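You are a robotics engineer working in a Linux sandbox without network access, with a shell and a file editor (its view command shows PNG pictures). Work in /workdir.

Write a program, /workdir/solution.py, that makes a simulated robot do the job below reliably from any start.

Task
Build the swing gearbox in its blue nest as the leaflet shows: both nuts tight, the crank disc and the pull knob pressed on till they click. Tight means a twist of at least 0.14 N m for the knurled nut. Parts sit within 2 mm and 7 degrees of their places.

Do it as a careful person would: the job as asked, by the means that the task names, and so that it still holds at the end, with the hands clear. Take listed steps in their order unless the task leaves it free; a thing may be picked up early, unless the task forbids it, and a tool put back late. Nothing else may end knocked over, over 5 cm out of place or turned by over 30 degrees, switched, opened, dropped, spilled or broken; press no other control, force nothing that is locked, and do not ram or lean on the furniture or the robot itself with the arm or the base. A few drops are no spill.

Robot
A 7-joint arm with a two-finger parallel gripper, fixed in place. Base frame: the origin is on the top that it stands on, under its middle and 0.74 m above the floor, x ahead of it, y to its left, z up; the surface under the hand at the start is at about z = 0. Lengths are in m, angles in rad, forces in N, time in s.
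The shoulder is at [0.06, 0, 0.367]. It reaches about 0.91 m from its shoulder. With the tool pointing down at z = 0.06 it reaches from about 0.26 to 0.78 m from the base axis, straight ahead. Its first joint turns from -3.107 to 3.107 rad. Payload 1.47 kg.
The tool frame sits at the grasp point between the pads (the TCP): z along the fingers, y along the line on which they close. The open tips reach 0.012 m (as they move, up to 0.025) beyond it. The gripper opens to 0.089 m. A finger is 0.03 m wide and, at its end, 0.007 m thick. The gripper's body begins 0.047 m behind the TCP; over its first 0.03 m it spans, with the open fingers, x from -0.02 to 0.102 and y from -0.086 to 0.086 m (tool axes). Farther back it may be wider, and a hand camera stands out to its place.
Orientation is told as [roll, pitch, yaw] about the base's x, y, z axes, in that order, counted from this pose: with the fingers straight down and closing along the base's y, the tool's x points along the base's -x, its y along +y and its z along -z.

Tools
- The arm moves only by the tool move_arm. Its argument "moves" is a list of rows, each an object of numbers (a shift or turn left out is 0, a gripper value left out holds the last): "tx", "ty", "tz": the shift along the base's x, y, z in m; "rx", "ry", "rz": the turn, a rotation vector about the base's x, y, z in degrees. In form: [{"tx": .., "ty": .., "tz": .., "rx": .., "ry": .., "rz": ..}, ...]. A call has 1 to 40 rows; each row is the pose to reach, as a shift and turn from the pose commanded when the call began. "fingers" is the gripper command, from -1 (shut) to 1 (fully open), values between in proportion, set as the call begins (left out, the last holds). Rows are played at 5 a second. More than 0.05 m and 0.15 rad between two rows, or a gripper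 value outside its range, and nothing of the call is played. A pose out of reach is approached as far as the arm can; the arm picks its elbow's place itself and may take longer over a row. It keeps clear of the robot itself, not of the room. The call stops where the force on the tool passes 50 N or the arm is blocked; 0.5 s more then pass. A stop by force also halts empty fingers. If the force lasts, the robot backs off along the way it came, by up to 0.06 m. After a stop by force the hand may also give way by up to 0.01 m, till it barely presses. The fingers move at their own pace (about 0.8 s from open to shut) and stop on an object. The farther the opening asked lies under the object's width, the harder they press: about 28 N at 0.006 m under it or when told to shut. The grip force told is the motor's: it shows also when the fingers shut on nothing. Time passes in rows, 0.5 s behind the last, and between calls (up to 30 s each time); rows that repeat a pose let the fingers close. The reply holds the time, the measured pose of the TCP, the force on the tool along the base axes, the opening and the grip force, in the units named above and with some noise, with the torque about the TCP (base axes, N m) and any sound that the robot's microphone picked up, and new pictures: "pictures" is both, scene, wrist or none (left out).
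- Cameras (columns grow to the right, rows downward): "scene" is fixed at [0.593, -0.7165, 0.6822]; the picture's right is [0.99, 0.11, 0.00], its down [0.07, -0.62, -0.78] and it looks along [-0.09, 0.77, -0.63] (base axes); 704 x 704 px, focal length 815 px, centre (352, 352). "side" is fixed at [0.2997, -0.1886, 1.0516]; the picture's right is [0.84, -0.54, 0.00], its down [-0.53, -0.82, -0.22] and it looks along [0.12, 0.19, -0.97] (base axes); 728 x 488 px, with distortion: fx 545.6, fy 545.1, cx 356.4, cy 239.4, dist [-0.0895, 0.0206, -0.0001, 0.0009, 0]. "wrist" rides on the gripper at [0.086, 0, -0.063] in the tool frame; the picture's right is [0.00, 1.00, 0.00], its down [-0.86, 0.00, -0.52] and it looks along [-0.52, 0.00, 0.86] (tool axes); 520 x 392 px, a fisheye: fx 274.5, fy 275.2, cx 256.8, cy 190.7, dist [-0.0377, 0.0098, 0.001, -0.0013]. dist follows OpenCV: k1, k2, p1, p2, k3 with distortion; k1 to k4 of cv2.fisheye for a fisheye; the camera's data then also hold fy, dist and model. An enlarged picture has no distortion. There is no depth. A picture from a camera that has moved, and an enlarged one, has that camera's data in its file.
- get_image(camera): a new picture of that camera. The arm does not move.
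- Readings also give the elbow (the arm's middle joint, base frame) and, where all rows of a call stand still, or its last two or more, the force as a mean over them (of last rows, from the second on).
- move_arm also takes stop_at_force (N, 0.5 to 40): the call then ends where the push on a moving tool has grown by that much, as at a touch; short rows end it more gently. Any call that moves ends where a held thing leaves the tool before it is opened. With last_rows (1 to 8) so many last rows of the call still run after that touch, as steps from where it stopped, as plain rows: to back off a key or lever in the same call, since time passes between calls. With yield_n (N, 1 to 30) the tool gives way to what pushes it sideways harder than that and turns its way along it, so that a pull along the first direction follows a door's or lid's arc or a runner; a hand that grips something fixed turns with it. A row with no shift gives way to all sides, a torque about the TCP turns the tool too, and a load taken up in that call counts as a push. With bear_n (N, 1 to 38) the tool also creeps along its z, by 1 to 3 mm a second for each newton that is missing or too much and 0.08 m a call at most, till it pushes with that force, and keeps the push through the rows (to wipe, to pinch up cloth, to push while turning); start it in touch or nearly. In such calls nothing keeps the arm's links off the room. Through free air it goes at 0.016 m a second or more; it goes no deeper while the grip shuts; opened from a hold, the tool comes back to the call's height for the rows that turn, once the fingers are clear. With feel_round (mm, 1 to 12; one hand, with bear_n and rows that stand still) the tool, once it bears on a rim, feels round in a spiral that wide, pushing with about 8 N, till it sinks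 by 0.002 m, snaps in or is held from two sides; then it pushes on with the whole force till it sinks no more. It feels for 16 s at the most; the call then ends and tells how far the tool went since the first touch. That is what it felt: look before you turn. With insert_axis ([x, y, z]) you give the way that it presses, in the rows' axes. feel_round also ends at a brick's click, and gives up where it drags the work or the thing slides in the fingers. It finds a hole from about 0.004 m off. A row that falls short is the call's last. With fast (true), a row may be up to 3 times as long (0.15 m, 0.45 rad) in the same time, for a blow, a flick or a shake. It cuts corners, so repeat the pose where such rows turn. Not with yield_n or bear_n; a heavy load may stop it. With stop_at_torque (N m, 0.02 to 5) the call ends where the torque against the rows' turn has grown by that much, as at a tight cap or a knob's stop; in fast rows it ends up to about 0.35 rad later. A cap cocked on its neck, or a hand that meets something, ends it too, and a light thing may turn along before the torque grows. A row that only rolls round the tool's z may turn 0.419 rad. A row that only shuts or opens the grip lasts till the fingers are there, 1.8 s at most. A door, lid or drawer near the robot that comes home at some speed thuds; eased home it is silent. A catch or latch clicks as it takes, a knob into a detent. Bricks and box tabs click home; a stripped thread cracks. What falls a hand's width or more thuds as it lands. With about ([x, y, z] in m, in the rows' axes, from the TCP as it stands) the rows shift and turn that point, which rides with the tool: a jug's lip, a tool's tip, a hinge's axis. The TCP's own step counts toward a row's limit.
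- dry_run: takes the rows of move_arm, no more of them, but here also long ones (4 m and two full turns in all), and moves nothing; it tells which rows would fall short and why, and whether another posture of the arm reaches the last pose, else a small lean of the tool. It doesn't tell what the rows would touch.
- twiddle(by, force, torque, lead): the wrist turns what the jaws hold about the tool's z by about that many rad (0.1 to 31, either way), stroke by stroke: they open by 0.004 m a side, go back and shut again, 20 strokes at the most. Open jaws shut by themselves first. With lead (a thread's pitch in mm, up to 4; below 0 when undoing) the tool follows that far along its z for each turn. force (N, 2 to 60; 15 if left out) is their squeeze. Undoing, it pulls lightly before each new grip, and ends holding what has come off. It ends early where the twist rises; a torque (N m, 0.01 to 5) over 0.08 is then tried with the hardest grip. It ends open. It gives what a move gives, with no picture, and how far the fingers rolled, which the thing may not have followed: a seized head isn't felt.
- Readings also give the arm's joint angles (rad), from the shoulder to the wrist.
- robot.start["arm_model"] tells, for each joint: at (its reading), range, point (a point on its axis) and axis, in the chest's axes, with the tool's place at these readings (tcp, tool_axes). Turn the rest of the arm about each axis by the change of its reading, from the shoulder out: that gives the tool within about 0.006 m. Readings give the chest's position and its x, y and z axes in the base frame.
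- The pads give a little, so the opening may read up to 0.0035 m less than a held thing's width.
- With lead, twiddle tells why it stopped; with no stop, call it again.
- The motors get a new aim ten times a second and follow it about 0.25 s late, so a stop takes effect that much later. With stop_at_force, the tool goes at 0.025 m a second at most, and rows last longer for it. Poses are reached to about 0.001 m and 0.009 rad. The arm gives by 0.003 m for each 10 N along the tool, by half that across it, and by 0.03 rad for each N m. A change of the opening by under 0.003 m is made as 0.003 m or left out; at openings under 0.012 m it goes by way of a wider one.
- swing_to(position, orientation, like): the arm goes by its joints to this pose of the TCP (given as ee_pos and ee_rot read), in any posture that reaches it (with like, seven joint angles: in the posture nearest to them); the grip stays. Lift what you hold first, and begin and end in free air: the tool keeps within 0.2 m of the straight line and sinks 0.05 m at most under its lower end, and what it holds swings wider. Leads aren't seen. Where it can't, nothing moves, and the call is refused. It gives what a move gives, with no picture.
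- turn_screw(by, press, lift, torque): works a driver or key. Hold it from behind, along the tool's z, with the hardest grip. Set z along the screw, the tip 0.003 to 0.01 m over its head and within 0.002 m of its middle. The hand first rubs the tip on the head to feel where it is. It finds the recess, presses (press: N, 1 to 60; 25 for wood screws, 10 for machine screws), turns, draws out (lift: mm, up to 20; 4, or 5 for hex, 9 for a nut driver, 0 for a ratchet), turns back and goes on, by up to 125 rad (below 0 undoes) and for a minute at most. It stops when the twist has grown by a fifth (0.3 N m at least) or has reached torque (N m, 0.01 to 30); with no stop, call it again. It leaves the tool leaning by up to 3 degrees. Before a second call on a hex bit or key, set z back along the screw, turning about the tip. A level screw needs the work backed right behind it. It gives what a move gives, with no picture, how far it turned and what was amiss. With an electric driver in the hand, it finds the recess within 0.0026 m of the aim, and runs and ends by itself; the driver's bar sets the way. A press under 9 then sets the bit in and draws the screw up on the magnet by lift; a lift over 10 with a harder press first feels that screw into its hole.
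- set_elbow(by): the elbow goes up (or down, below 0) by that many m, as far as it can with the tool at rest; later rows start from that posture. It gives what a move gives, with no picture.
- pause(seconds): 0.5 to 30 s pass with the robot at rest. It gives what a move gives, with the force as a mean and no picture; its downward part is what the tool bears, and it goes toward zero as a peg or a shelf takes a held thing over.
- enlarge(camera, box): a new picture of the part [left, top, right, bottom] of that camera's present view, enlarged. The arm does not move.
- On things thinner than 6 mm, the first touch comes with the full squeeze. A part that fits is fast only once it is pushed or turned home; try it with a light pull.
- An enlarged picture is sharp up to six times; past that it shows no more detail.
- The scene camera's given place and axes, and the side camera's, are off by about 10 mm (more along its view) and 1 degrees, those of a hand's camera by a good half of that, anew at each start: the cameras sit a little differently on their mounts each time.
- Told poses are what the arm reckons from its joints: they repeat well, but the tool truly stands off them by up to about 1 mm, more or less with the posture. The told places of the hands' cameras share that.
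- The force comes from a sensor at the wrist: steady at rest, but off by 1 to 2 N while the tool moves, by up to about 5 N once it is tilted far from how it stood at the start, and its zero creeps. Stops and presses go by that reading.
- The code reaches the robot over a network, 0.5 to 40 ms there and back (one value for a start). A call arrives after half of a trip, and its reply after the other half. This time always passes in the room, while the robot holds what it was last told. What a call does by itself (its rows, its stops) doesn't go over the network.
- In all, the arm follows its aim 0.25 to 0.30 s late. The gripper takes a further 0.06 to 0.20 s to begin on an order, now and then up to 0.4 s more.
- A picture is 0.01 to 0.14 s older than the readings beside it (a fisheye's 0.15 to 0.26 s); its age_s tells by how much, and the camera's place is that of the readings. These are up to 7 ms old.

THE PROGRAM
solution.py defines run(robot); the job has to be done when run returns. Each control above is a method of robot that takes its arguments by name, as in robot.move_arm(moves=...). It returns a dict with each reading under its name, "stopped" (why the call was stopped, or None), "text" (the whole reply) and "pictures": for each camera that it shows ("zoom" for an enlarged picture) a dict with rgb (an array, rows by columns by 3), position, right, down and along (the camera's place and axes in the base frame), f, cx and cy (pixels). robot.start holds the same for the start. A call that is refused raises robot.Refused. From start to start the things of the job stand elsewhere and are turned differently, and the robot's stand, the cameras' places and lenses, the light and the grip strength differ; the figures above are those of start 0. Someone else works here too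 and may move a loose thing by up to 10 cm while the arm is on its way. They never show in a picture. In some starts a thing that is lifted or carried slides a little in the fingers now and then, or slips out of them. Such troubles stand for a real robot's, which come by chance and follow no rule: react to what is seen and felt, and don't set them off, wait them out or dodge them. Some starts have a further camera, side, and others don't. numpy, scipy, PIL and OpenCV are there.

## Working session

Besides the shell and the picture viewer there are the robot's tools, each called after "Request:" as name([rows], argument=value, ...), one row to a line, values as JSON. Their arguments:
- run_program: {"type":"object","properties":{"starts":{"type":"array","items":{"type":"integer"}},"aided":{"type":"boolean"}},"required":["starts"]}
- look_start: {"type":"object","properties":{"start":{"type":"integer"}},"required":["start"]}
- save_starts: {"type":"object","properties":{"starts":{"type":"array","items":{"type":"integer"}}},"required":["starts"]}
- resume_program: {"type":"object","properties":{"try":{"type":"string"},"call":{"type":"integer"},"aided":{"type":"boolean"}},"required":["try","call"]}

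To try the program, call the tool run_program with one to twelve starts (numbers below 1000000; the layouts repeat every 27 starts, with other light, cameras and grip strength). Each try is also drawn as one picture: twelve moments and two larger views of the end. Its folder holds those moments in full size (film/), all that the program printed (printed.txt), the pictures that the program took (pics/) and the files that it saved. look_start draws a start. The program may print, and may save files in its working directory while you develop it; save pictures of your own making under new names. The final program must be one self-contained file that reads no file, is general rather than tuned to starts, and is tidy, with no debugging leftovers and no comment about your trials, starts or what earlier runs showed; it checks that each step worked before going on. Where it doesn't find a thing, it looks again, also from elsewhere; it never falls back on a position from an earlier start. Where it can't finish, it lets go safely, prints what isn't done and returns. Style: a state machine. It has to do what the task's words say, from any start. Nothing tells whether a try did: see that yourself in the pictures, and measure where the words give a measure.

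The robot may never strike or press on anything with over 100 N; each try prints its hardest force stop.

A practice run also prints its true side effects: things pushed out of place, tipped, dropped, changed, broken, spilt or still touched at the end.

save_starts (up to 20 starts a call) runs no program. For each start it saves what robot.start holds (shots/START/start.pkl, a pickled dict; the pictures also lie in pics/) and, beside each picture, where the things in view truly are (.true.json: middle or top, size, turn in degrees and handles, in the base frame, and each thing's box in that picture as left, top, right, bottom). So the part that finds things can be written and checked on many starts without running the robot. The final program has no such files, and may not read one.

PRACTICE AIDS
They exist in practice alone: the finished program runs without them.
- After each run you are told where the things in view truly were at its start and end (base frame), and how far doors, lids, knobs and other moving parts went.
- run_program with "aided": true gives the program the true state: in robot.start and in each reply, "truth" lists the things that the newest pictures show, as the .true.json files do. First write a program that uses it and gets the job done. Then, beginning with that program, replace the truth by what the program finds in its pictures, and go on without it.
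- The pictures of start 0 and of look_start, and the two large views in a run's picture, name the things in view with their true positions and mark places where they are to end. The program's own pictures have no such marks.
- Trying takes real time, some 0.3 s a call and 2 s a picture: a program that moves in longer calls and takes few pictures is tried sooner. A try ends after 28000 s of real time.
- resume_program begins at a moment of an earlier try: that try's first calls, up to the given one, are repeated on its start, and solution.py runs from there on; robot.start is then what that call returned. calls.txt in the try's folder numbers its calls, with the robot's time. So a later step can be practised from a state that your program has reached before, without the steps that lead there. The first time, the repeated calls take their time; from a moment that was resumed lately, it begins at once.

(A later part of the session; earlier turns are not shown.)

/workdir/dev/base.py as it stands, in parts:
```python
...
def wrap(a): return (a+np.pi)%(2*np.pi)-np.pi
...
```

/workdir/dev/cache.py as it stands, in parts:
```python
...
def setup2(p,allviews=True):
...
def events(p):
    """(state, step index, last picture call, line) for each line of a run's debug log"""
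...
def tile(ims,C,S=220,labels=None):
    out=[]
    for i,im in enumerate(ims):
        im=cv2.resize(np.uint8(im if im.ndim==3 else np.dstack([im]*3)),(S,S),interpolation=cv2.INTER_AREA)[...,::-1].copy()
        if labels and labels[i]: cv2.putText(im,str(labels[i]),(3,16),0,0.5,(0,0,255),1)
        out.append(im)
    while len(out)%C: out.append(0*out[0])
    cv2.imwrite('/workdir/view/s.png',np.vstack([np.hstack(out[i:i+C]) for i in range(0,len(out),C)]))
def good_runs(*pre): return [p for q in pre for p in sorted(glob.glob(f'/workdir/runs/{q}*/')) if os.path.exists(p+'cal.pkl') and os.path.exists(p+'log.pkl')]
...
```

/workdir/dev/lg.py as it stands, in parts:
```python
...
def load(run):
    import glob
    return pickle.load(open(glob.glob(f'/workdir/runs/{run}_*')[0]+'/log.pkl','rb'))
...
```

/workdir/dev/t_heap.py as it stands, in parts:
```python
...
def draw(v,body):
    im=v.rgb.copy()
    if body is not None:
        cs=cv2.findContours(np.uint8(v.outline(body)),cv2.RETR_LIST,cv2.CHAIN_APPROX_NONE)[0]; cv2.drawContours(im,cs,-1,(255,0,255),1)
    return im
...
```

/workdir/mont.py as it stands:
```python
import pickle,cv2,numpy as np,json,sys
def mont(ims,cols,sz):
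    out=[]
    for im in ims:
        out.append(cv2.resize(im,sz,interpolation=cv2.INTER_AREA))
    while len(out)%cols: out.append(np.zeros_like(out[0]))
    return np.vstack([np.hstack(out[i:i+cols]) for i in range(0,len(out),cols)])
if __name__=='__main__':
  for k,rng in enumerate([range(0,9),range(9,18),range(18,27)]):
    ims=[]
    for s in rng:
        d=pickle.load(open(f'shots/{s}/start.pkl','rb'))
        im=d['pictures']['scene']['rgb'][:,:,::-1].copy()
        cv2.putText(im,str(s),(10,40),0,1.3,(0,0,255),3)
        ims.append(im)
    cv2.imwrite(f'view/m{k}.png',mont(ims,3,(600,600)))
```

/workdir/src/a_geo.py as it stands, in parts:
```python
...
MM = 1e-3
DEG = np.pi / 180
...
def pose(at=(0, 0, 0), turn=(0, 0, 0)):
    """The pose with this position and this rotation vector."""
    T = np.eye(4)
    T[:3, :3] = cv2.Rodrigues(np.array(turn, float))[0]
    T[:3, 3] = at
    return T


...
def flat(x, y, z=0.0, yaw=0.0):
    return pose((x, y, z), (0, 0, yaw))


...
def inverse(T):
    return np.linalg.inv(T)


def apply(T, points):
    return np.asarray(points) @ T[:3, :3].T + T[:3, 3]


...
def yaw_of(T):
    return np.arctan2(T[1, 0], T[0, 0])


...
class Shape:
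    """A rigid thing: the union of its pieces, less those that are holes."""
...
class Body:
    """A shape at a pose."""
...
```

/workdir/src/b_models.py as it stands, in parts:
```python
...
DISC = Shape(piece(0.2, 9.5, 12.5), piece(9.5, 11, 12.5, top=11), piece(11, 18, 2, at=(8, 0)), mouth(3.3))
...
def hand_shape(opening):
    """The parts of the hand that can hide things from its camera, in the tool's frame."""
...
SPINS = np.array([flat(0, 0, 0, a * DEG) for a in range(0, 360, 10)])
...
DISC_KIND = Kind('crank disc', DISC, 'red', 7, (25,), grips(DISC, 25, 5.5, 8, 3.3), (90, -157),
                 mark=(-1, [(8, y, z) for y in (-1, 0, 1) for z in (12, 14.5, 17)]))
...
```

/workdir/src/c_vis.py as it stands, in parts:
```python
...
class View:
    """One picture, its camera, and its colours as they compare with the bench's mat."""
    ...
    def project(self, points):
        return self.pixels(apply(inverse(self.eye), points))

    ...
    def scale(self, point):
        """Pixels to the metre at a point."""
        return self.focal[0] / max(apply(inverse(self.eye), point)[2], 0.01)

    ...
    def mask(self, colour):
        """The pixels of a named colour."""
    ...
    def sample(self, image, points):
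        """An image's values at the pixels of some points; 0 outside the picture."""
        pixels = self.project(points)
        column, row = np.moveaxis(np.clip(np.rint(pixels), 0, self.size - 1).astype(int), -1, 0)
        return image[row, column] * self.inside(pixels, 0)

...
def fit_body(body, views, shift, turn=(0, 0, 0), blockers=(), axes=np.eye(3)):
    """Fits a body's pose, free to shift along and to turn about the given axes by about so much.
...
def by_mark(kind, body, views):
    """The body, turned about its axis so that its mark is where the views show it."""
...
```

View /workdir/view/s.png

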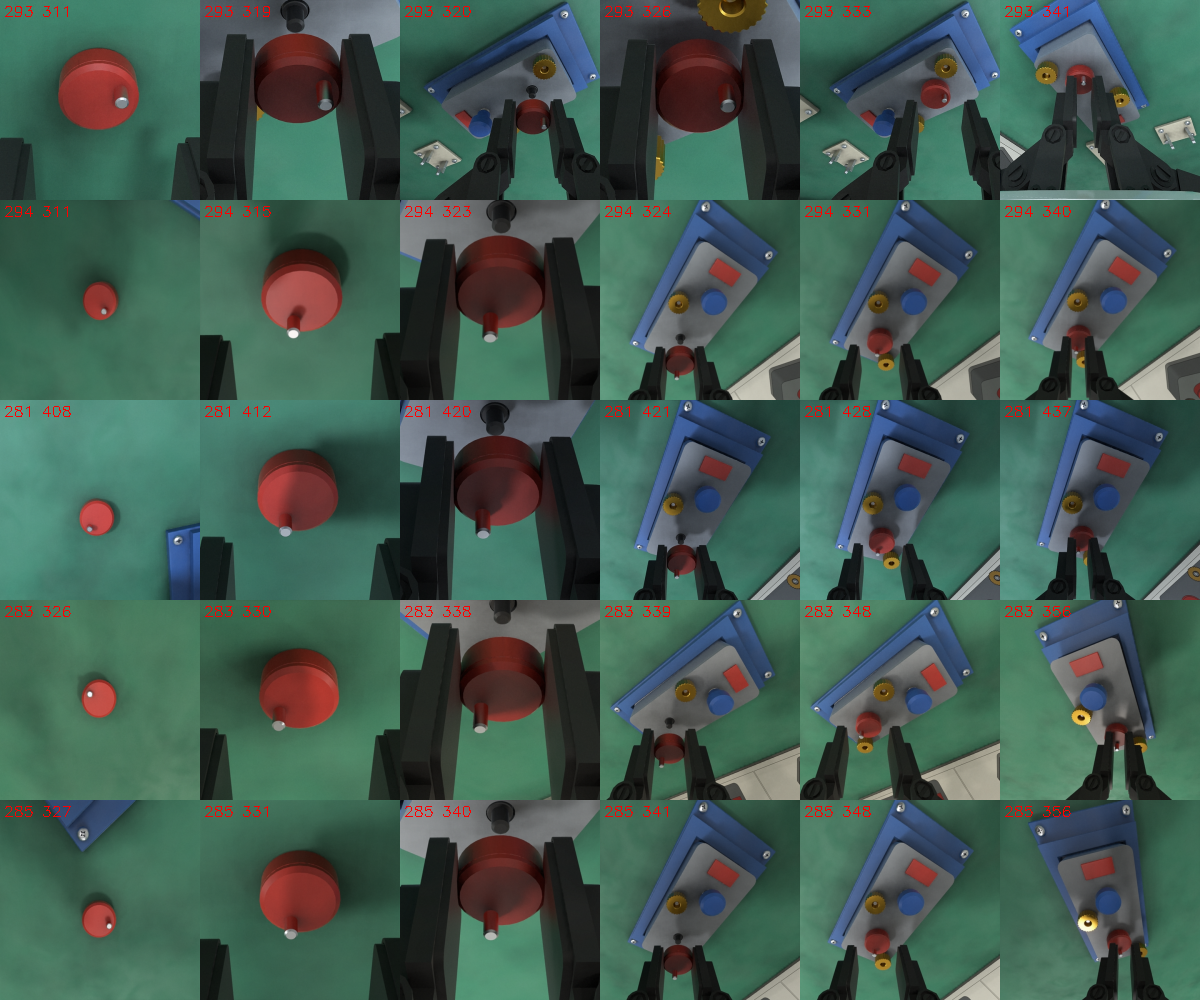

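```bash
cd /workdir && cat dev/wrap.py dev/r3.py; cat dev/off.py | head -50; p=runs/023_start116; grep -n "STEP crank disc" -A60 $p/debug.txt | cut -c1-150 | grep -v "pause\|swing_to" | head -60
```

```text
import pickle, time, traceback
np.set_printoptions(precision=3, suppress=True, linewidth=250)
LOG = open('debug.txt', 'w')
def debug(*a):
    print(*a, file=LOG, flush=True)
class Spy:
    def __init__(s, robot):
        s.r = robot; s.start = robot.start; s.Refused = robot.Refused; s.log = [('start', {}, dict(robot.start))]; s.t0 = time.time(); s.truth = robot.start.get('truth', [])
    def __getattr__(s, name):
        f = getattr(s.r, name)
        def call(**kw):
            try: r = f(**kw)
            except s.Refused as e:
                debug('  REFUSED', name, e); s.log.append((name, kw, {'refused': str(e)})); raise
            s.log.append((name, kw, dict(r)))
            if 'truth' in r and r.get('pictures'): s.truth = r['truth']
            if 'ee_pos' in r:
                k = {a: (round(b, 3) if isinstance(b, float) else b) for a, b in kw.items() if a not in ('moves', 'position', 'orientation', 'like')}
                x = {a: r[a] for a in ('heard', 'mean force', 'fingers rolled', 'strokes') if a in r and name != 'pause'}
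                q = ' dq %.2f' % np.abs(np.array(kw['like']) - r['joint angles']).max() if 'like' in kw else ''
                if name != 'pause' or 'heard' in r: debug(f"  #{len(s.log)-1} {name[:5]}{len(kw.get('moves', [])) or ''} {k or ''} t{r['clock']} w{time.time()-s.t0:.0f} c{time.process_time():.0f} p{r['ee_pos']} r{np.round(r['ee_rot'], 2)} F{r['wrist_force']} o{r['opening']} g{r['gripper_force']} {x or ''}", (r['stopped'] or '')[:110], q)
            else: debug(f"  #{len(s.log)-1} {name}")
            return r
        return call
    def save(s): pickle.dump(s.log, open('log.pkl', 'wb'))
def run(robot):
    spy = Spy(robot)
    job = None
    try:
        job = Job(spy)
        job.run()
    except Exception:
        traceback.print_exc(); debug(traceback.format_exc())
    spy.save()
    if job and job.bench: pickle.dump((job.eyes.trim, job.bench.nest.pose, job.bench.plate, job.arm.furniture[1].pose), open('cal.pkl', 'wb'))
    print('calls', len(spy.log), 'clock', [r['clock'] for _, _, r in spy.log if 'clock' in r][-1], 'wall', round(time.time() - spy.t0), 'cpu', round(time.process_time()))
import pickle,time,glob,sys,json
sys.path.insert(0,'/workdir')
for f in sorted(glob.glob('/workdir/src/[a-z]_*.py')): exec(compile(open(f).read(),f,'exec'))
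from mont import mont
np.set_printoptions(precision=2,suppress=True,linewidth=170)
def load(run): return pickle.load(open(glob.glob(f'/workdir/runs/{run}*')[0]+'/log.pkl','rb'))
def draw(view,bodies,blockers=(),k=2,txt=None,im=None,col=(255,0,255)):
    if im is None: im=cv2.resize(view.rgb[:,:,::-1],None,fx=k,fy=k,interpolation=cv2.INTER_CUBIC)
    for b in bodies:
        T=inverse(view.eye)@b.pose
        e=Edges(view,b,list(bodies)+list(blockers),[T,T])
        for p in e.pixels: cv2.circle(im,tuple(np.int32((p+0.5)*k*16-8)),int(k*10),col,-1,cv2.LINE_AA,4)
    if txt: cv2.putText(im,txt,(5,14*k),0,0.45*k,(0,0,255),2)
    return im
def tool_of(r): return pose(r[0])@frame(*r[1].T,(0,0,0))
class Refused(Exception): pass
class Replay:
    """gives logged replies in order"""
    Refused=Refused
    def __init__(s,L,i=0): s.L=L; s.i=i; s.start=L[0][2]
    def __getattr__(s,name):
        def call(**kw):
            s.i+=1
            if s.i>=len(s.L): raise StopIteration
            n,k,r=s.L[s.i]
            assert n==name,(s.i,n,name)
            if 'refused' in r: raise Refused(r['refused'])
            return r
        return call
def runs(pre): return sorted(glob.glob(f'/workdir/runs/{pre}*/'),key=lambda p:(p.split('_start')[0],int(p.split('_start')[1][:-1])))
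def loadp(p): return pickle.load(open(p+'log.pkl','rb'))
def pics(L): return [(i,n,next(iter(r['pictures'].values()))) for i,(n,k,r) in enumerate(L) if n in('get_image','enlarge') and 'pictures' in r]
def views(L,eyes):
    V=[]
    for i,(n,k,r) in enumerate(L):
        if 'ee_pos' in r: eyes.arm.read(r)
        if n in('get_image','enlarge') and 'pictures' in r:
            cam=k['camera']; c=next(iter(r['pictures'].values()))
            v=eyes.on_hand(View(c,eyes.lens.mat)) if cam=='wrist' else View(c,eyes.first[cam].mat)
            v.i=i; v.tag=k.get('tag'); v.truth=r.get('truth'); V.append(v)
    return V
def calibrated(p):
    """job after an offline survey, and all its views"""
    L=loadp(p); j=Job(Replay(L)); eyes=j.eyes
    V=views(L,eyes); wide=[V[0],V[2]]; close=[V[1],V[3],V[4]]
    eyes.trim_by_fingers([eyes.lens,*wide,V[4]]); eyes.retrim(eyes.trim,close); N=[]
    for v in close:
        g=find_nest([v]) if v is not V[4] else N[-1]
        if N and g[:3,0]@N[0][:3,0]<0: g=g@flat(0,0,0,np.pi)
        N.append(fit_body(Body(NEST,g),[v],(4*MM,4*MM,3*MM),(0.6*DEG,0.6*DEG,2*DEG))[0].pose)
421:STEP crank disc
422-STATE find
423-  #301 swing  t801.5 w1416 c44 p[0.3503, -0.0434, 0.1327] r[-0.    0.    0.35] F[0.6, -0.5, 0.3] o0.0 g20.7    dq 0.03
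424-  #303 enlarge
425-identify crank disc [[0.9, 0.98], [0.91, 0.98]] 2 0.9 0.98 [ 0.283 -0.066  0.009] 0
426-STATE approach
427-  #304 move_1 {'fingers': -0.236} t805.5 w1421 c46 p[0.3501, -0.0435, 0.1326] r[-0.    0.    0.35] F[0.5, -0.7, 0.0] o0.0339 g0.0 {'mean force': [
428-  #305 swing  t808.5 w1422 c46 p[0.2827, -0.0661, 0.0696] r[ 0.    0.   -1.79] F[0.4, -0.7, 0.0] o0.0339 g0.1    dq 0.10
429-grip 0.025 0 0.57 2.22 [-0.435  0.332  0.231  2.562  2.855 -0.265  1.853]
430-  #307 enlarge
431-identify crank disc [[0.88, 0.89], [0.88, 0.89]] 2 0.88 0.89 [ 0.283 -0.067  0.01 ] 0
432-STATE grasp
433-  #308 move_1  t810.6 w1424 c46 p[0.2837, -0.0673, 0.0706] r[ 0.    0.   -1.74] F[0.9, -0.8, -0.1] o0.0339 g0.1   
434-  #309 move_9 {'stop_at_force': 3.5} t813.0 w1426 c46 p[0.2833, -0.0669, 0.0278] r[ 0.    0.   -1.74] F[0.9, -0.9, 0.3] o0.0339 g0.0   
435-  #310 move_1 {'fingers': -0.618} t814.6 w1427 c46 p[0.2834, -0.0669, 0.0278] r[ 0.    0.   -1.74] F[0.8, -1.0, 0.3] o0.0248 g27.4 {'mean force': 
436-  #311 move_4 {'stop_at_force': 12} t816.9 w1429 c46 p[0.2831, -0.067, 0.0719] r[ 0.    0.   -1.74] F[0.8, -0.5, -0.2] o0.0248 g26.9   
437-STATE carry
438-  #312 swing  t820.1 w1433 c46 p[0.2501, -0.1228, 0.0992] r[ 0.   -0.01  0.23] F[0.6, -0.7, -0.3] o0.0248 g27.5    dq 0.05
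439-  #313 swing  t823.4 w1436 c46 p[0.2015, -0.1681, 0.0957] r[0.   0.   2.19] F[0.7, -0.8, 0.1] o0.0248 g27.5    dq 0.08
440-STATE aim
441-  #315 enlarge
442-held [(np.float64(0.88), array([0.5, 0.5, 0.3]), array([ 0. , -0.2, -0.9])), (np.float64(0.88), array([0.5, 0.5, 0.3]), array([ 0. , -0.2, -0.9]))
443-  #316 enlarge
444-sight 0.71 [-1.26  0.55  0.01  0.19  0.18 -0.14 -0.25 -0.34  0.04]
445-  #317 move_1  t825.6 w1439 c46 p[0.201, -0.1671, 0.096] r[0.   0.   2.18] F[0.5, -0.1, 0.1] o0.0248 g27.6   
446-STATE insert
447-  #318 move_4 {'stop_at_force': 3.5} t827.0 w1441 c46 p[0.2007, -0.1665, 0.0789] r[0.   0.   2.18] F[1.0, -0.7, 0.3] o0.0248 g27.1   
448-  #319 move_7 {'stop_at_force': 3.5} t828.8 w1445 c46 p[0.2008, -0.167, 0.0689] r[0.   0.   2.18] F[0.6, -0.6, 0.7] o0.0248 g27.4  stopped in row 
449-height 0.2 [ 0.3 -0. ]
450-  #320 move_1 {'fingers': -0.263} t829.8 w1446 c46 p[0.2007, -0.167, 0.0688] r[0.   0.   2.18] F[0.4, -0.6, 0.0] o0.0329 g0.0 {'mean force': [0.45
451-  #321 move_3  t830.9 w1447 c46 p[0.2004, -0.1672, 0.0936] r[0.   0.   2.18] F[0.7, -0.6, -0.1] o0.0329 g0.1   
452-STATE check
453-  #323 enlarge
454-sight 0.75 [-1.41  0.69 -0.1   0.31  0.14 -0.12  0.01  0.03  0.02]
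455-check 0.78 0.96 [0.1 0.1 1.3] 0.4 False
456-STATE press
457-  #324 move_1 {'fingers': -0.753} t833.4 w1449 c47 p[0.2005, -0.1672, 0.0933] r[0.   0.   2.18] F[0.6, -0.6, -0.2] o0.0109 g0.0 {'mean force': [0.
458-  #325 swing  t835.0 w1450 c47 p[0.2007, -0.1671, 0.0943] r[0.   0.   1.31] F[0.8, -0.6, -0.1] o0.0109 g0.1    dq 0.03
459-  #326 move_11 {'stop_at_force': 3.5} t837.6 w1453 c47 p[0.2008, -0.1669, 0.0779] r[0.   0.   1.32] F[0.8, -0.6, 1.2] o0.0109 g0.1  stopped in row
460-  #327 move_10 {'bear_n': 12, 'insert_axis': [0, 0, -1]} t840.1 w1461 c47 p[0.2008, -0.1674, 0.0774] r[0.   0.   1.32] F[0.0, 0.3, 11.3] o0.0109 g
461-  #328 move_10 {'bear_n': 24, 'insert_axis': [0, 0, -1]} t842.7 w1468 c47 p[0.2008, -0.1671, 0.076] r[0.   0.   1.32] F[-0.4, 1.9, 23.0] o0.0112 g
462-  #329 move_1  t843.6 w1469 c47 p[0.1997, -0.168, 0.0871] r[-0.   -0.    1.31] F[0.7, -1.3, -0.4] o0.0109 g0.1   
463-STATE check
464-  #331 enlarge
465-sight 0.78 [-1.99  0.8   0.4  -0.22  0.01  0.05  0.85  0.65 -0.28]
466-check 0.95 0.57 [ 0.3  0.4 -0.3] 0.4 False
467-STATE begin_step
468-STATE finish
469-  #332 move_1  t845.7 w1471 c47 p[0.1992, -0.1676, 0.0942] r[-0.    0.    1.31] F[0.5, -0.5, -0.3] o0.0109 g0.0   
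470-  #333 move_3  t847.1 w1472 c47 p[0.1998, -0.1684, 0.1545] r[-0.01 -0.    1.31] F[0.6, -0.7, -0.5] o0.0109 g0.1   
471-  #334 move_1 {'fingers': 1.0} t848.7 w1473 c47 p[0.1998, -0.1682, 0.1542] r[-0.01 -0.    1.31] F[0.7, -0.5, -0.1] o0.0886 g0.0 {'mean force': [0.
```

```bash
cd /workdir && cat > dev/t_pin.py <<'E'
from dev.cache import *
f='dev/pin.pkl'
if not os.path.exists(f):
    D=[]
    for p in good_runs('019','023','018','017','016'):
        j,V=setup2(p); L=j.L; seen=[]
        for state,done,call,line in events(p):
            if done==8 and re.match(r'#\d+ enlarge',line): seen.append((state,call))
        prev=None
        for state,call in seen:
            if state=='aim' and prev=='aim': prev=None; continue
            prev=state
            v=V(call); t=[t for t in (v.truth or []) if t['name']=='crank disc']
            if not t or t[0]['tilt']>3: continue
            t=t[0]; b=Body(DISC,flat(*t['centre'][:2],t['centre'][2]-0.009,t['yaw']*DEG))
            b,s=fit_body(b,[v],(1.5*MM,)*3,(0.3*DEG,0.3*DEG,0))
            if s>0.4: D.append((p[-13:-1],state,call,v.rgb,{k:x for k,x in v.__dict__.items() if k not in('rgb','smooth','tint','hand','truth')},b.pose))
    pickle.dump(D,open(f,'wb'))
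D=pickle.load(open(f,'rb'))
def mk(rgb,d):
    v=View(dict(rgb=rgb,right=X,down=Y,along=Z,position=X,f=1,cx=0,cy=0),d['mat']); v.__dict__.update(d); v.hand=[Body(hand_shape(v.opening),v.tool)]; return v
if __name__=='__main__':
    rng=np.random.default_rng(0); E={}
    for name,state,call,rgb,d,T in D:
        v=mk(rgb,d); b=Body(DISC,T@flat(0,0,0,rng.uniform(-3,3)))
        a=by_mark(DISC_KIND,b,[v])
        c,s=fit_body(a,[v],(0.3*MM,)*3,(0,0,10*DEG),axes=a.pose[:3,:3])
        E.setdefault(state,[]).append([wrap(yaw_of(x.pose)-yaw_of(T))/DEG for x in (a,c)])
    for k,e in E.items():
        e=np.array(e); print(k,len(e))
        for x in e.T: print('  ',np.sort(np.round(x).astype(int)).tolist())
E
./py -m dev.t_pin
```

```text
find 21
   [-6, -5, -4, -4, -3, -3, -3, -1, -1, 0, 1, 1, 2, 2, 3, 3, 4, 4, 4, 4, 5]
   [-10, -9, -7, -6, -5, -3, -2, -2, -2, -1, -1, 0, 1, 2, 2, 2, 3, 3, 4, 4, 5]
approach 21
   [-14, -11, -10, -9, -9, -5, -3, 0, 9, 11, 11, 11, 14, 14, 24, 29, 34, 39, 44, 69, 74]
   [2, 2, 2, 2, 3, 3, 4, 4, 4, 4, 4, 4, 4, 4, 30, 31, 32, 32, 33, 77, 79]
aim 19
   [-147, -147, -144, -97, -91, -90, -70, -61, -44, -30, -28, 27, 31, 39, 47, 63, 68, 72, 111]
   [-159, -148, -148, -92, -90, -89, -72, -66, -50, -37, -34, 2, 33, 36, 39, 67, 69, 71, 116]
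check 38
   [-125, -123, -101, -93, -93, -75, -72, -20, -19, -15, -15, -12, -12, -11, -11, -11, -10, -8, -8, -8, -2, 6, 53, 54, 59, 62, 65, 65, 68, 74, 75, 80, 81, 89, 90, 92, 101, 118]
   [-125, -123, -101, -93, -93, -75, -72, -31, -29, -2, -1, 0, 1, 2, 2, 3, 3, 3, 3, 3, 3, 7, 53, 53, 60, 62, 65, 68, 72, 74, 75, 77, 81, 88, 93, 95, 101, 118]
insert 2
   [-101, -26]
   [-101, -36]
```

```bash
cd /workdir && cat > dev/t_pin2.py <<'E'
from dev.t_pin import *
PIN=Shape(DISC.pieces[2])
def by_pin(body,views,w=0.5):
    def tried(T):
        mark,s=fit_body(Body(PIN,T),views,np.array([0.4,0.7,0.3])*MM,axes=T[:3,:3])
        top=apply(mark.pose,(PIN.points+PIN.middle)/2*[1,1,0]+PIN.high*Z)
        return s+w*np.mean([v.sample(~v.mask('red'),top) for v in views]),s,mark.middle
    tr=[tried(T) for T in body.pose@SPINS]
    m,s,at=max(tr,key=lambda t:t[0])
    second=max(t[0] for t in tr if np.linalg.norm(t[2]-at)>2*MM)
    x,y,_=apply(inverse(body.pose),at)
    return Body(DISC,body.pose@flat(0,0,0,np.arctan2(y,x))),m,second,np.hypot(x,y)
rng=np.random.default_rng(0); E={}; t0=time.time(); ims=[];labs=[]
for name,state,call,rgb,d,T in D:
    v=mk(rgb,d); b=Body(DISC,T@flat(0,0,0,rng.uniform(-3,3)))
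    a,m,m2,r=by_pin(b,[v])
    c,s=fit_body(a,[v],(0.3*MM,)*3,(0,0,5*DEG),axes=a.pose[:3,:3])
    e=[wrap(yaw_of(x.pose)-yaw_of(T))/DEG for x in (a,c)]
    E.setdefault(state,[]).append(e+[100*m,100*(m-m2),r/MM*10])
    if abs(e[0])>7:
        im=draw(v,[Body(PIN,T)],k=1); im=draw(v,[Body(PIN,a.pose)],k=1,im=im,col=(0,255,0))[...,::-1]
        c0=np.int32(v.project(b.middle)); h=int(0.022*v.scale(b.middle)); 
        ims.append(im[max(0,c0[1]-h):c0[1]+h,max(0,c0[0]-h):c0[0]+h]); labs.append(f'{state} {e[0]:.0f} {m:.2f}')
print((time.time()-t0)/len(D))
for k,e in E.items():
    e=np.array(e); print(k,len(e)); e=e[np.argsort(e[:,0])]
    for x in e.T: print('  ',np.round(x).astype(int).tolist())
tile(ims[:18],6,200,labs)
E
./py -m dev.t_pin2
```

```text
0.3391462552665484
find 21
   [-6, -6, -6, -3, -2, -1, 0, 0, 0, 0, 0, 0, 0, 0, 0, 1, 4, 5, 5, 5, 5]
   [-5, -2, -7, -1, -2, -1, 2, 2, -3, 1, -5, -3, 1, -2, -6, 1, 4, 3, 2, 4, 3]
   [97, 97, 94, 95, 99, 143, 120, 132, 126, 118, 134, 103, 124, 125, 119, 143, 97, 91, 93, 107, 85]
   [33, 36, 51, 54, 57, 81, 81, 85, 58, 86, 98, 55, 63, 85, 68, 86, 46, 51, 52, 72, 18]
   [79, 72, 80, 77, 84, 75, 75, 75, 75, 76, 75, 86, 77, 76, 76, 77, 77, 84, 77, 83, 89]
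approach 21
   [-2, -2, -2, -2, -1, -1, -1, -1, -1, 0, 0, 0, 0, 0, 1, 1, 1, 2, 3, 3, 4]
   [2, 3, 2, 3, 3, 4, 5, 4, 1, 3, 2, 2, 2, 3, 4, 2, 2, 4, 4, 4, 4]
   [109, 114, 116, 112, 130, 129, 123, 124, 116, 117, 116, 107, 127, 118, 123, 134, 133, 118, 120, 114, 122]
   [35, 34, 37, 22, 56, 49, 43, 43, 32, 35, 38, 30, 60, 37, 54, 53, 52, 44, 45, 43, 53]
   [72, 74, 73, 75, 73, 75, 75, 74, 74, 73, 74, 74, 77, 75, 76, 78, 78, 76, 78, 78, 78]
aim 19
   [-1, -1, 0, 0, 0, 0, 0, 0, 0, 1, 1, 1, 1, 2, 3, 3, 3, 3, 5]
   [2, 2, 2, 2, 1, 2, 2, 3, 3, 1, 5, 4, 4, 2, 4, 5, 4, 6, 5]
   [126, 131, 130, 129, 128, 117, 128, 132, 129, 129, 131, 122, 131, 125, 124, 131, 127, 129, 125]
   [41, 34, 43, 44, 39, 11, 41, 42, 50, 42, 46, 32, 39, 33, 31, 49, 38, 31, 35]
   [76, 76, 75, 76, 77, 76, 78, 76, 75, 78, 76, 76, 77, 80, 78, 78, 78, 76, 79]
check 38
   [-4, -2, -1, -1, -1, -1, 0, 0, 0, 0, 0, 0, 0, 0, 0, 0, 0, 0, 0, 1, 1, 1, 1, 1, 1, 1, 2, 2, 2, 2, 4, 6, 6, 7, 28, 28, 35, 68]
   [-1, -4, 3, -1, -2, -1, 0, -1, 3, 3, 0, 0, 0, 1, 0, 3, 0, 0, 0, 1, 1, 2, 1, 0, 3, 4, 1, 2, 3, 3, 5, 6, 6, 7, 30, 30, 33, 69]
   [124, 99, 131, 120, 113, 111, 121, 121, 125, 131, 115, 124, 122, 127, 128, 129, 129, 127, 113, 129, 123, 130, 112, 112, 128, 129, 130, 122, 125, 126, 111, 98, 89, 89, 146, 145, 145, 82]
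   [39, 16, 57, 16, 21, 23, 24, 10, 39, 49, 23, 6, 3, 27, 36, 56, 13, 15, 24, 11, 10, 60, 23, 27, 33, 22, 35, 27, 52, 54, 33, 14, 11, 13, 17, 21, 21, 1]
   [75, 78, 76, 79, 77, 77, 77, 79, 77, 77, 78, 79, 79, 77, 78, 77, 79, 79, 77, 79, 79, 78, 78, 79, 78, 80, 79, 79, 78, 78, 80, 79, 81, 78, 85, 84, 79, 83]
insert 2
   [1, 1]
   [1, 5]
   [130, 124]
   [36, 34]
   [78, 76]
```

View /workdir/view/s.png

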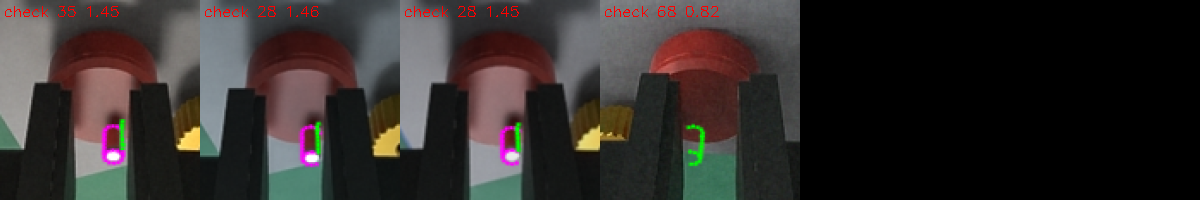

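```bash
cd /workdir && cat > dev/t_pin3.py <<'E'
from dev.t_pin import *
by={}
for name,state,call,rgb,d,T in D:
    if state in('aim','check'): by.setdefault(name,[]).append((state,call,round(yaw_of(T)/DEG),round(wrap(yaw_of(T)-yaw_of(d['tool']))/DEG),round(d['opening']/MM)))
for k,v in by.items(): print(k,v)
E
./py -m dev.t_pin3; sed -i 's/^PIN=.*/PIN=Shape(piece(11, 18, float(sys.argv[2]), at=(float(sys.argv[1]), 0)))/; s/E.setdefault(state,/E.setdefault(state+str(v.opening>0.02),/; s/for x in e.T:/for x in e.T[[0,2,4]]:/' dev/t_pin2.py; ./py -m dev.t_pin2 7.7 2;  ./py -m dev.t_pin2 7.7 1.8 | grep -A3 "aim\|checkT"
```

```text
019_start100 [('aim', 316, -134, 147, 25), ('check', 325, -133, 148, 33), ('check', 333, -133, -173, 11)]
019_start101 [('aim', 262, -178, -55, 25), ('check', 270, -178, -54, 33), ('check', 279, 180, 13, 11)]
s/019_start4 [('aim', 268, -142, -74, 24), ('check', 278, -142, -73, 32), ('check', 287, -148, -160, 11)]
/019_start87 [('aim', 389, -49, -33, 25), ('check', 397, -49, -33, 33), ('check', 406, -49, 9, 11)]
/019_start89 [('aim', 433, -83, 161, 24), ('check', 441, -83, 162, 32), ('check', 450, -94, -169, 10)]
/019_start92 [('aim', 474, -100, 147, 25), ('check', 482, -99, 147, 33), ('check', 490, -99, -161, 11)]
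/019_start94 [('aim', 291, -176, -54, 25), ('check', 299, -176, -53, 33), ('check', 307, -176, -175, 11)]
/019_start98 [('aim', 265, -93, 116, 25), ('check', 275, -94, 116, 32), ('check', 283, -94, 166, 10)]
023_start113 [('aim', 310, -43, 148, 25), ('check', 319, -44, 147, 33), ('check', 328, -45, -165, 11)]
023_start115 [('aim', 307, -100, -54, 25), ('check', 316, -100, -53, 33), ('check', 324, -100, -164, 11)]
023_start116 [('aim', 315, -95, -40, 25), ('check', 323, -96, -41, 33), ('check', 331, -96, 9, 11)]
023_start117 [('aim', 283, -81, -42, 25), ('check', 296, -86, -45, 33), ('check', 304, -95, 5, 11)]
023_start119 [('aim', 392, -99, 148, 25), ('check', 400, -99, 149, 33), ('check', 408, -101, -163, 11)]
023_start120 [('aim', 267, -87, 123, 25), ('check', 277, -88, 123, 33), ('check', 286, -80, 99, 11)]
023_start126 [('aim', 253, -50, 138, 25), ('check', 261, -51, 138, 33), ('check', 269, -53, -163, 11)]
023_start130 [('aim', 275, -7, 127, 25), ('check', 283, -7, 127, 33), ('check', 292, -17, -4, 11)]
023_start131 [('aim', 321, -42, -56, 25), ('check', 333, -43, -58, 33), ('check', 342, -44, 11, 11)]
023_start132 [('aim', 362, -43, 116, 25), ('check', 370, -43, 116, 33), ('check', 378, -44, -177, 11)]
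023_start134 [('aim', 306, -124, 151, 25), ('check', 318, -126, 151, 33), ('check', 325, -126, -160, 11)]
0.3369640572236316
findFalse 20
   [-7, -7, -6, -5, -3, -2, -1, 0, 0, 0, 0, 0, 0, 0, 0, 0, 0, 0, 2, 5]
   [98, 95, 96, 97, 95, 100, 142, 99, 120, 132, 126, 103, 135, 124, 118, 119, 125, 143, 103, 107]
   [70, 78, 77, 71, 77, 83, 75, 75, 75, 74, 75, 86, 75, 76, 76, 76, 76, 77, 68, 82]
approachTrue 21
   [-2, -2, -2, -2, -2, -2, -2, -1, -1, -1, -1, -1, 0, 0, 1, 1, 1, 2, 3, 3, 3]
   [113, 130, 112, 116, 129, 116, 123, 119, 126, 110, 116, 119, 107, 128, 134, 123, 133, 118, 121, 114, 122]
   [73, 71, 74, 72, 74, 72, 74, 72, 74, 74, 73, 72, 73, 77, 78, 76, 78, 76, 77, 78, 77]
findTrue 1
   [3]
   [99]
   [84]
aimTrue 19
   [-2, -1, -1, -1, -1, 0, 0, 0, 0, 0, 0, 1, 1, 2, 2, 2, 2, 3, 4]
   [126, 130, 130, 129, 128, 131, 129, 128, 129, 119, 131, 122, 132, 125, 130, 125, 127, 129, 126]
   [74, 75, 74, 74, 75, 75, 74, 77, 76, 77, 76, 75, 76, 79, 77, 77, 77, 76, 78]
checkTrue 19
   [-4, -2, -2, -1, -1, -1, -1, -1, 0, 0, 0, 0, 0, 0, 1, 1, 1, 1, 2]
   [128, 112, 112, 131, 121, 111, 113, 125, 115, 127, 130, 124, 129, 125, 112, 130, 122, 128, 126]
   [75, 75, 75, 76, 75, 76, 77, 76, 77, 77, 77, 77, 77, 76, 77, 77, 77, 78, 77]
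checkFalse 19
   [-2, -1, 0, 0, 0, 0, 0, 0, 1, 1, 2, 5, 6, 7, 7, 29, 32, 38, 132]
   [99, 119, 121, 123, 124, 128, 130, 123, 127, 129, 129, 111, 98, 88, 89, 145, 145, 146, 83]
   [77, 78, 77, 78, 78, 78, 79, 78, 77, 77, 79, 78, 78, 78, 77, 83, 78, 76, 70]
insertTrue 2
   [0, 1]
   [130, 125]
   [76, 76]
aimTrue 19
   [-6, -4, -3, -2, -2, -2, -1, -1, 0, 1, 1, 1, 2, 3, 3, 3, 3, 4, 4]
   [114, 117, 113, 113, 113, 120, 117, 111, 114, 125, 116, 111, 117, 111, 111, 117, 113, 118, 111]
   [72, 71, 72, 71, 72, 77, 72, 74, 74, 72, 75, 75, 78, 76, 75, 76, 77, 77, 79]
checkTrue 19
   [-5, -5, -2, -1, -1, 0, 0, 0, 1, 1, 1, 1, 1, 2, 2, 2, 2, 2, 3]
   [118, 124, 120, 115, 123, 116, 122, 123, 123, 119, 132, 116, 128, 129, 132, 128, 126, 121, 123]
   [75, 75, 74, 75, 76, 75, 76, 75, 78, 76, 77, 75, 78, 78, 79, 79, 80, 79, 80]
```

```bash
cd /workdir && for r in 019_start4 019_start89 023_start117 023_start130 023_start134; do echo $r; tac runs/$r/debug.txt | sed '/STATE press/q' | tac | sed '/STATE check/q' | grep "bear_n\|stop_at" | sed "s/'insert_axis': \[0, 0, -1\]//; s/ t[0-9.]* w[0-9]* c[0-9]*//; s/{'mean force.*\]\(, \)\?//" | cut -c1-170; done
```

```text
019_start4
  #281 move_11 {'stop_at_force': 3.5} p[0.5194, 0.171, 0.0776] r[ 0.    0.   -2.94] F[0.0, -0.3, 1.0] o0.0112 g0.0  stopped in row 10: the force on the tool changed by as
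  #282 move_10 {'bear_n': 12, } p[0.5201, 0.1712, 0.0771] r[ 0.    0.   -2.94] F[-1.8, -1.4, 11.9] o0.0112 g0.1 }  
  #283 move_10 {'bear_n': 24, } p[0.5204, 0.1717, 0.0767] r[ 0.    0.   -2.94] F[-5.9, -2.6, 24.0] o0.0116 g0.7 }  
  #284 move_10 {'bear_n': 38, } p[0.5204, 0.1717, 0.0755] r[ 0.   -0.   -2.94] F[-10.1, -5.1, 37.8] o0.0104 g10.5 {'heard': 'snap', 'mean force': [-9.74, -4.7, 36.47]}  
019_start89
  #444 move_11 {'stop_at_force': 3.5} p[0.2012, -0.1685, 0.0777] r[ 0.   -0.   -1.84] F[-0.5, -0.2, 1.0] o0.0112 g0.0  stopped in row 11: the force on the tool changed by
  #445 move_10 {'bear_n': 12, } p[0.2016, -0.1689, 0.0773] r[ 0.   -0.   -1.84] F[-1.2, 0.8, 11.1] o0.0112 g0.0 }  
  #446 move_10 {'bear_n': 24, } p[0.2019, -0.1692, 0.0768] r[ 0.   -0.   -1.84] F[-1.3, 0.9, 23.7] o0.0115 g0.4 }  
  #447 move_10 {'bear_n': 38, } p[0.2024, -0.1694, 0.0754] r[ 0.   -0.   -1.84] F[-1.4, 2.7, 39.0] o0.0108 g1.5 {'heard': 'snap', 'mean force': [-1.49, 2.43, 37.21]}  
023_start117
  #299 move_10 {'stop_at_force': 3.5} p[0.2883, -0.3643, 0.0776] r[0.  0.  1.4] F[0.4, 0.4, 1.9] o0.0112 g0.1  stopped in row 10: the force on the tool changed by as much
  #300 move_10 {'bear_n': 12, } p[0.2885, -0.3647, 0.0771] r[0.  0.  1.4] F[-1.7, 3.8, 11.7] o0.0112 g0.1 }  
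  #301 move_10 {'bear_n': 24, } p[0.2899, -0.3663, 0.0755] r[-0.01  0.    1.4 ] F[-1.4, 5.5, 22.5] o0.0077 g0.6 {'heard': 'snap', 'mean force': [-2.21, 6.38, 22.28]}  
023_start130
  #287 move_11 {'stop_at_force': 3.5} p[0.3838, 0.2606, 0.0777] r[0.   0.   2.91] F[0.0, -0.1, 0.0] o0.0109 g0.0  stopped in row 11: the force on the tool changed by as m
  #288 move_10 {'bear_n': 12, } p[0.3845, 0.2613, 0.077] r[0.   0.   2.91] F[-2.4, -2.4, 12.0] o0.0112 g0.4 }  
  #289 move_10 {'bear_n': 24, } p[0.385, 0.2616, 0.0758] r[0.   0.   2.92] F[-5.4, -4.7, 23.6] o0.0077 g5.5 {'heard': 'snap', 'mean force': [-5.26, -4.58, 22.9]}  
023_start134
  #321 move_10 {'stop_at_force': 3.5} p[0.5016, 0.118, 0.0773] r[-0.    0.   -2.54] F[0.0, -0.1, 0.2] o0.0108 g0.1  stopped in row 10: the force on the tool changed by as
  #322 move_10 {'bear_n': 12, } p[0.5026, 0.1182, 0.0757] r[-0.    0.   -2.54] F[-4.3, -1.6, 13.0] o0.0108 g0.1 {'heard': 'snap', 'mean force': [-3.71, -1.47, 11.21]}  
```

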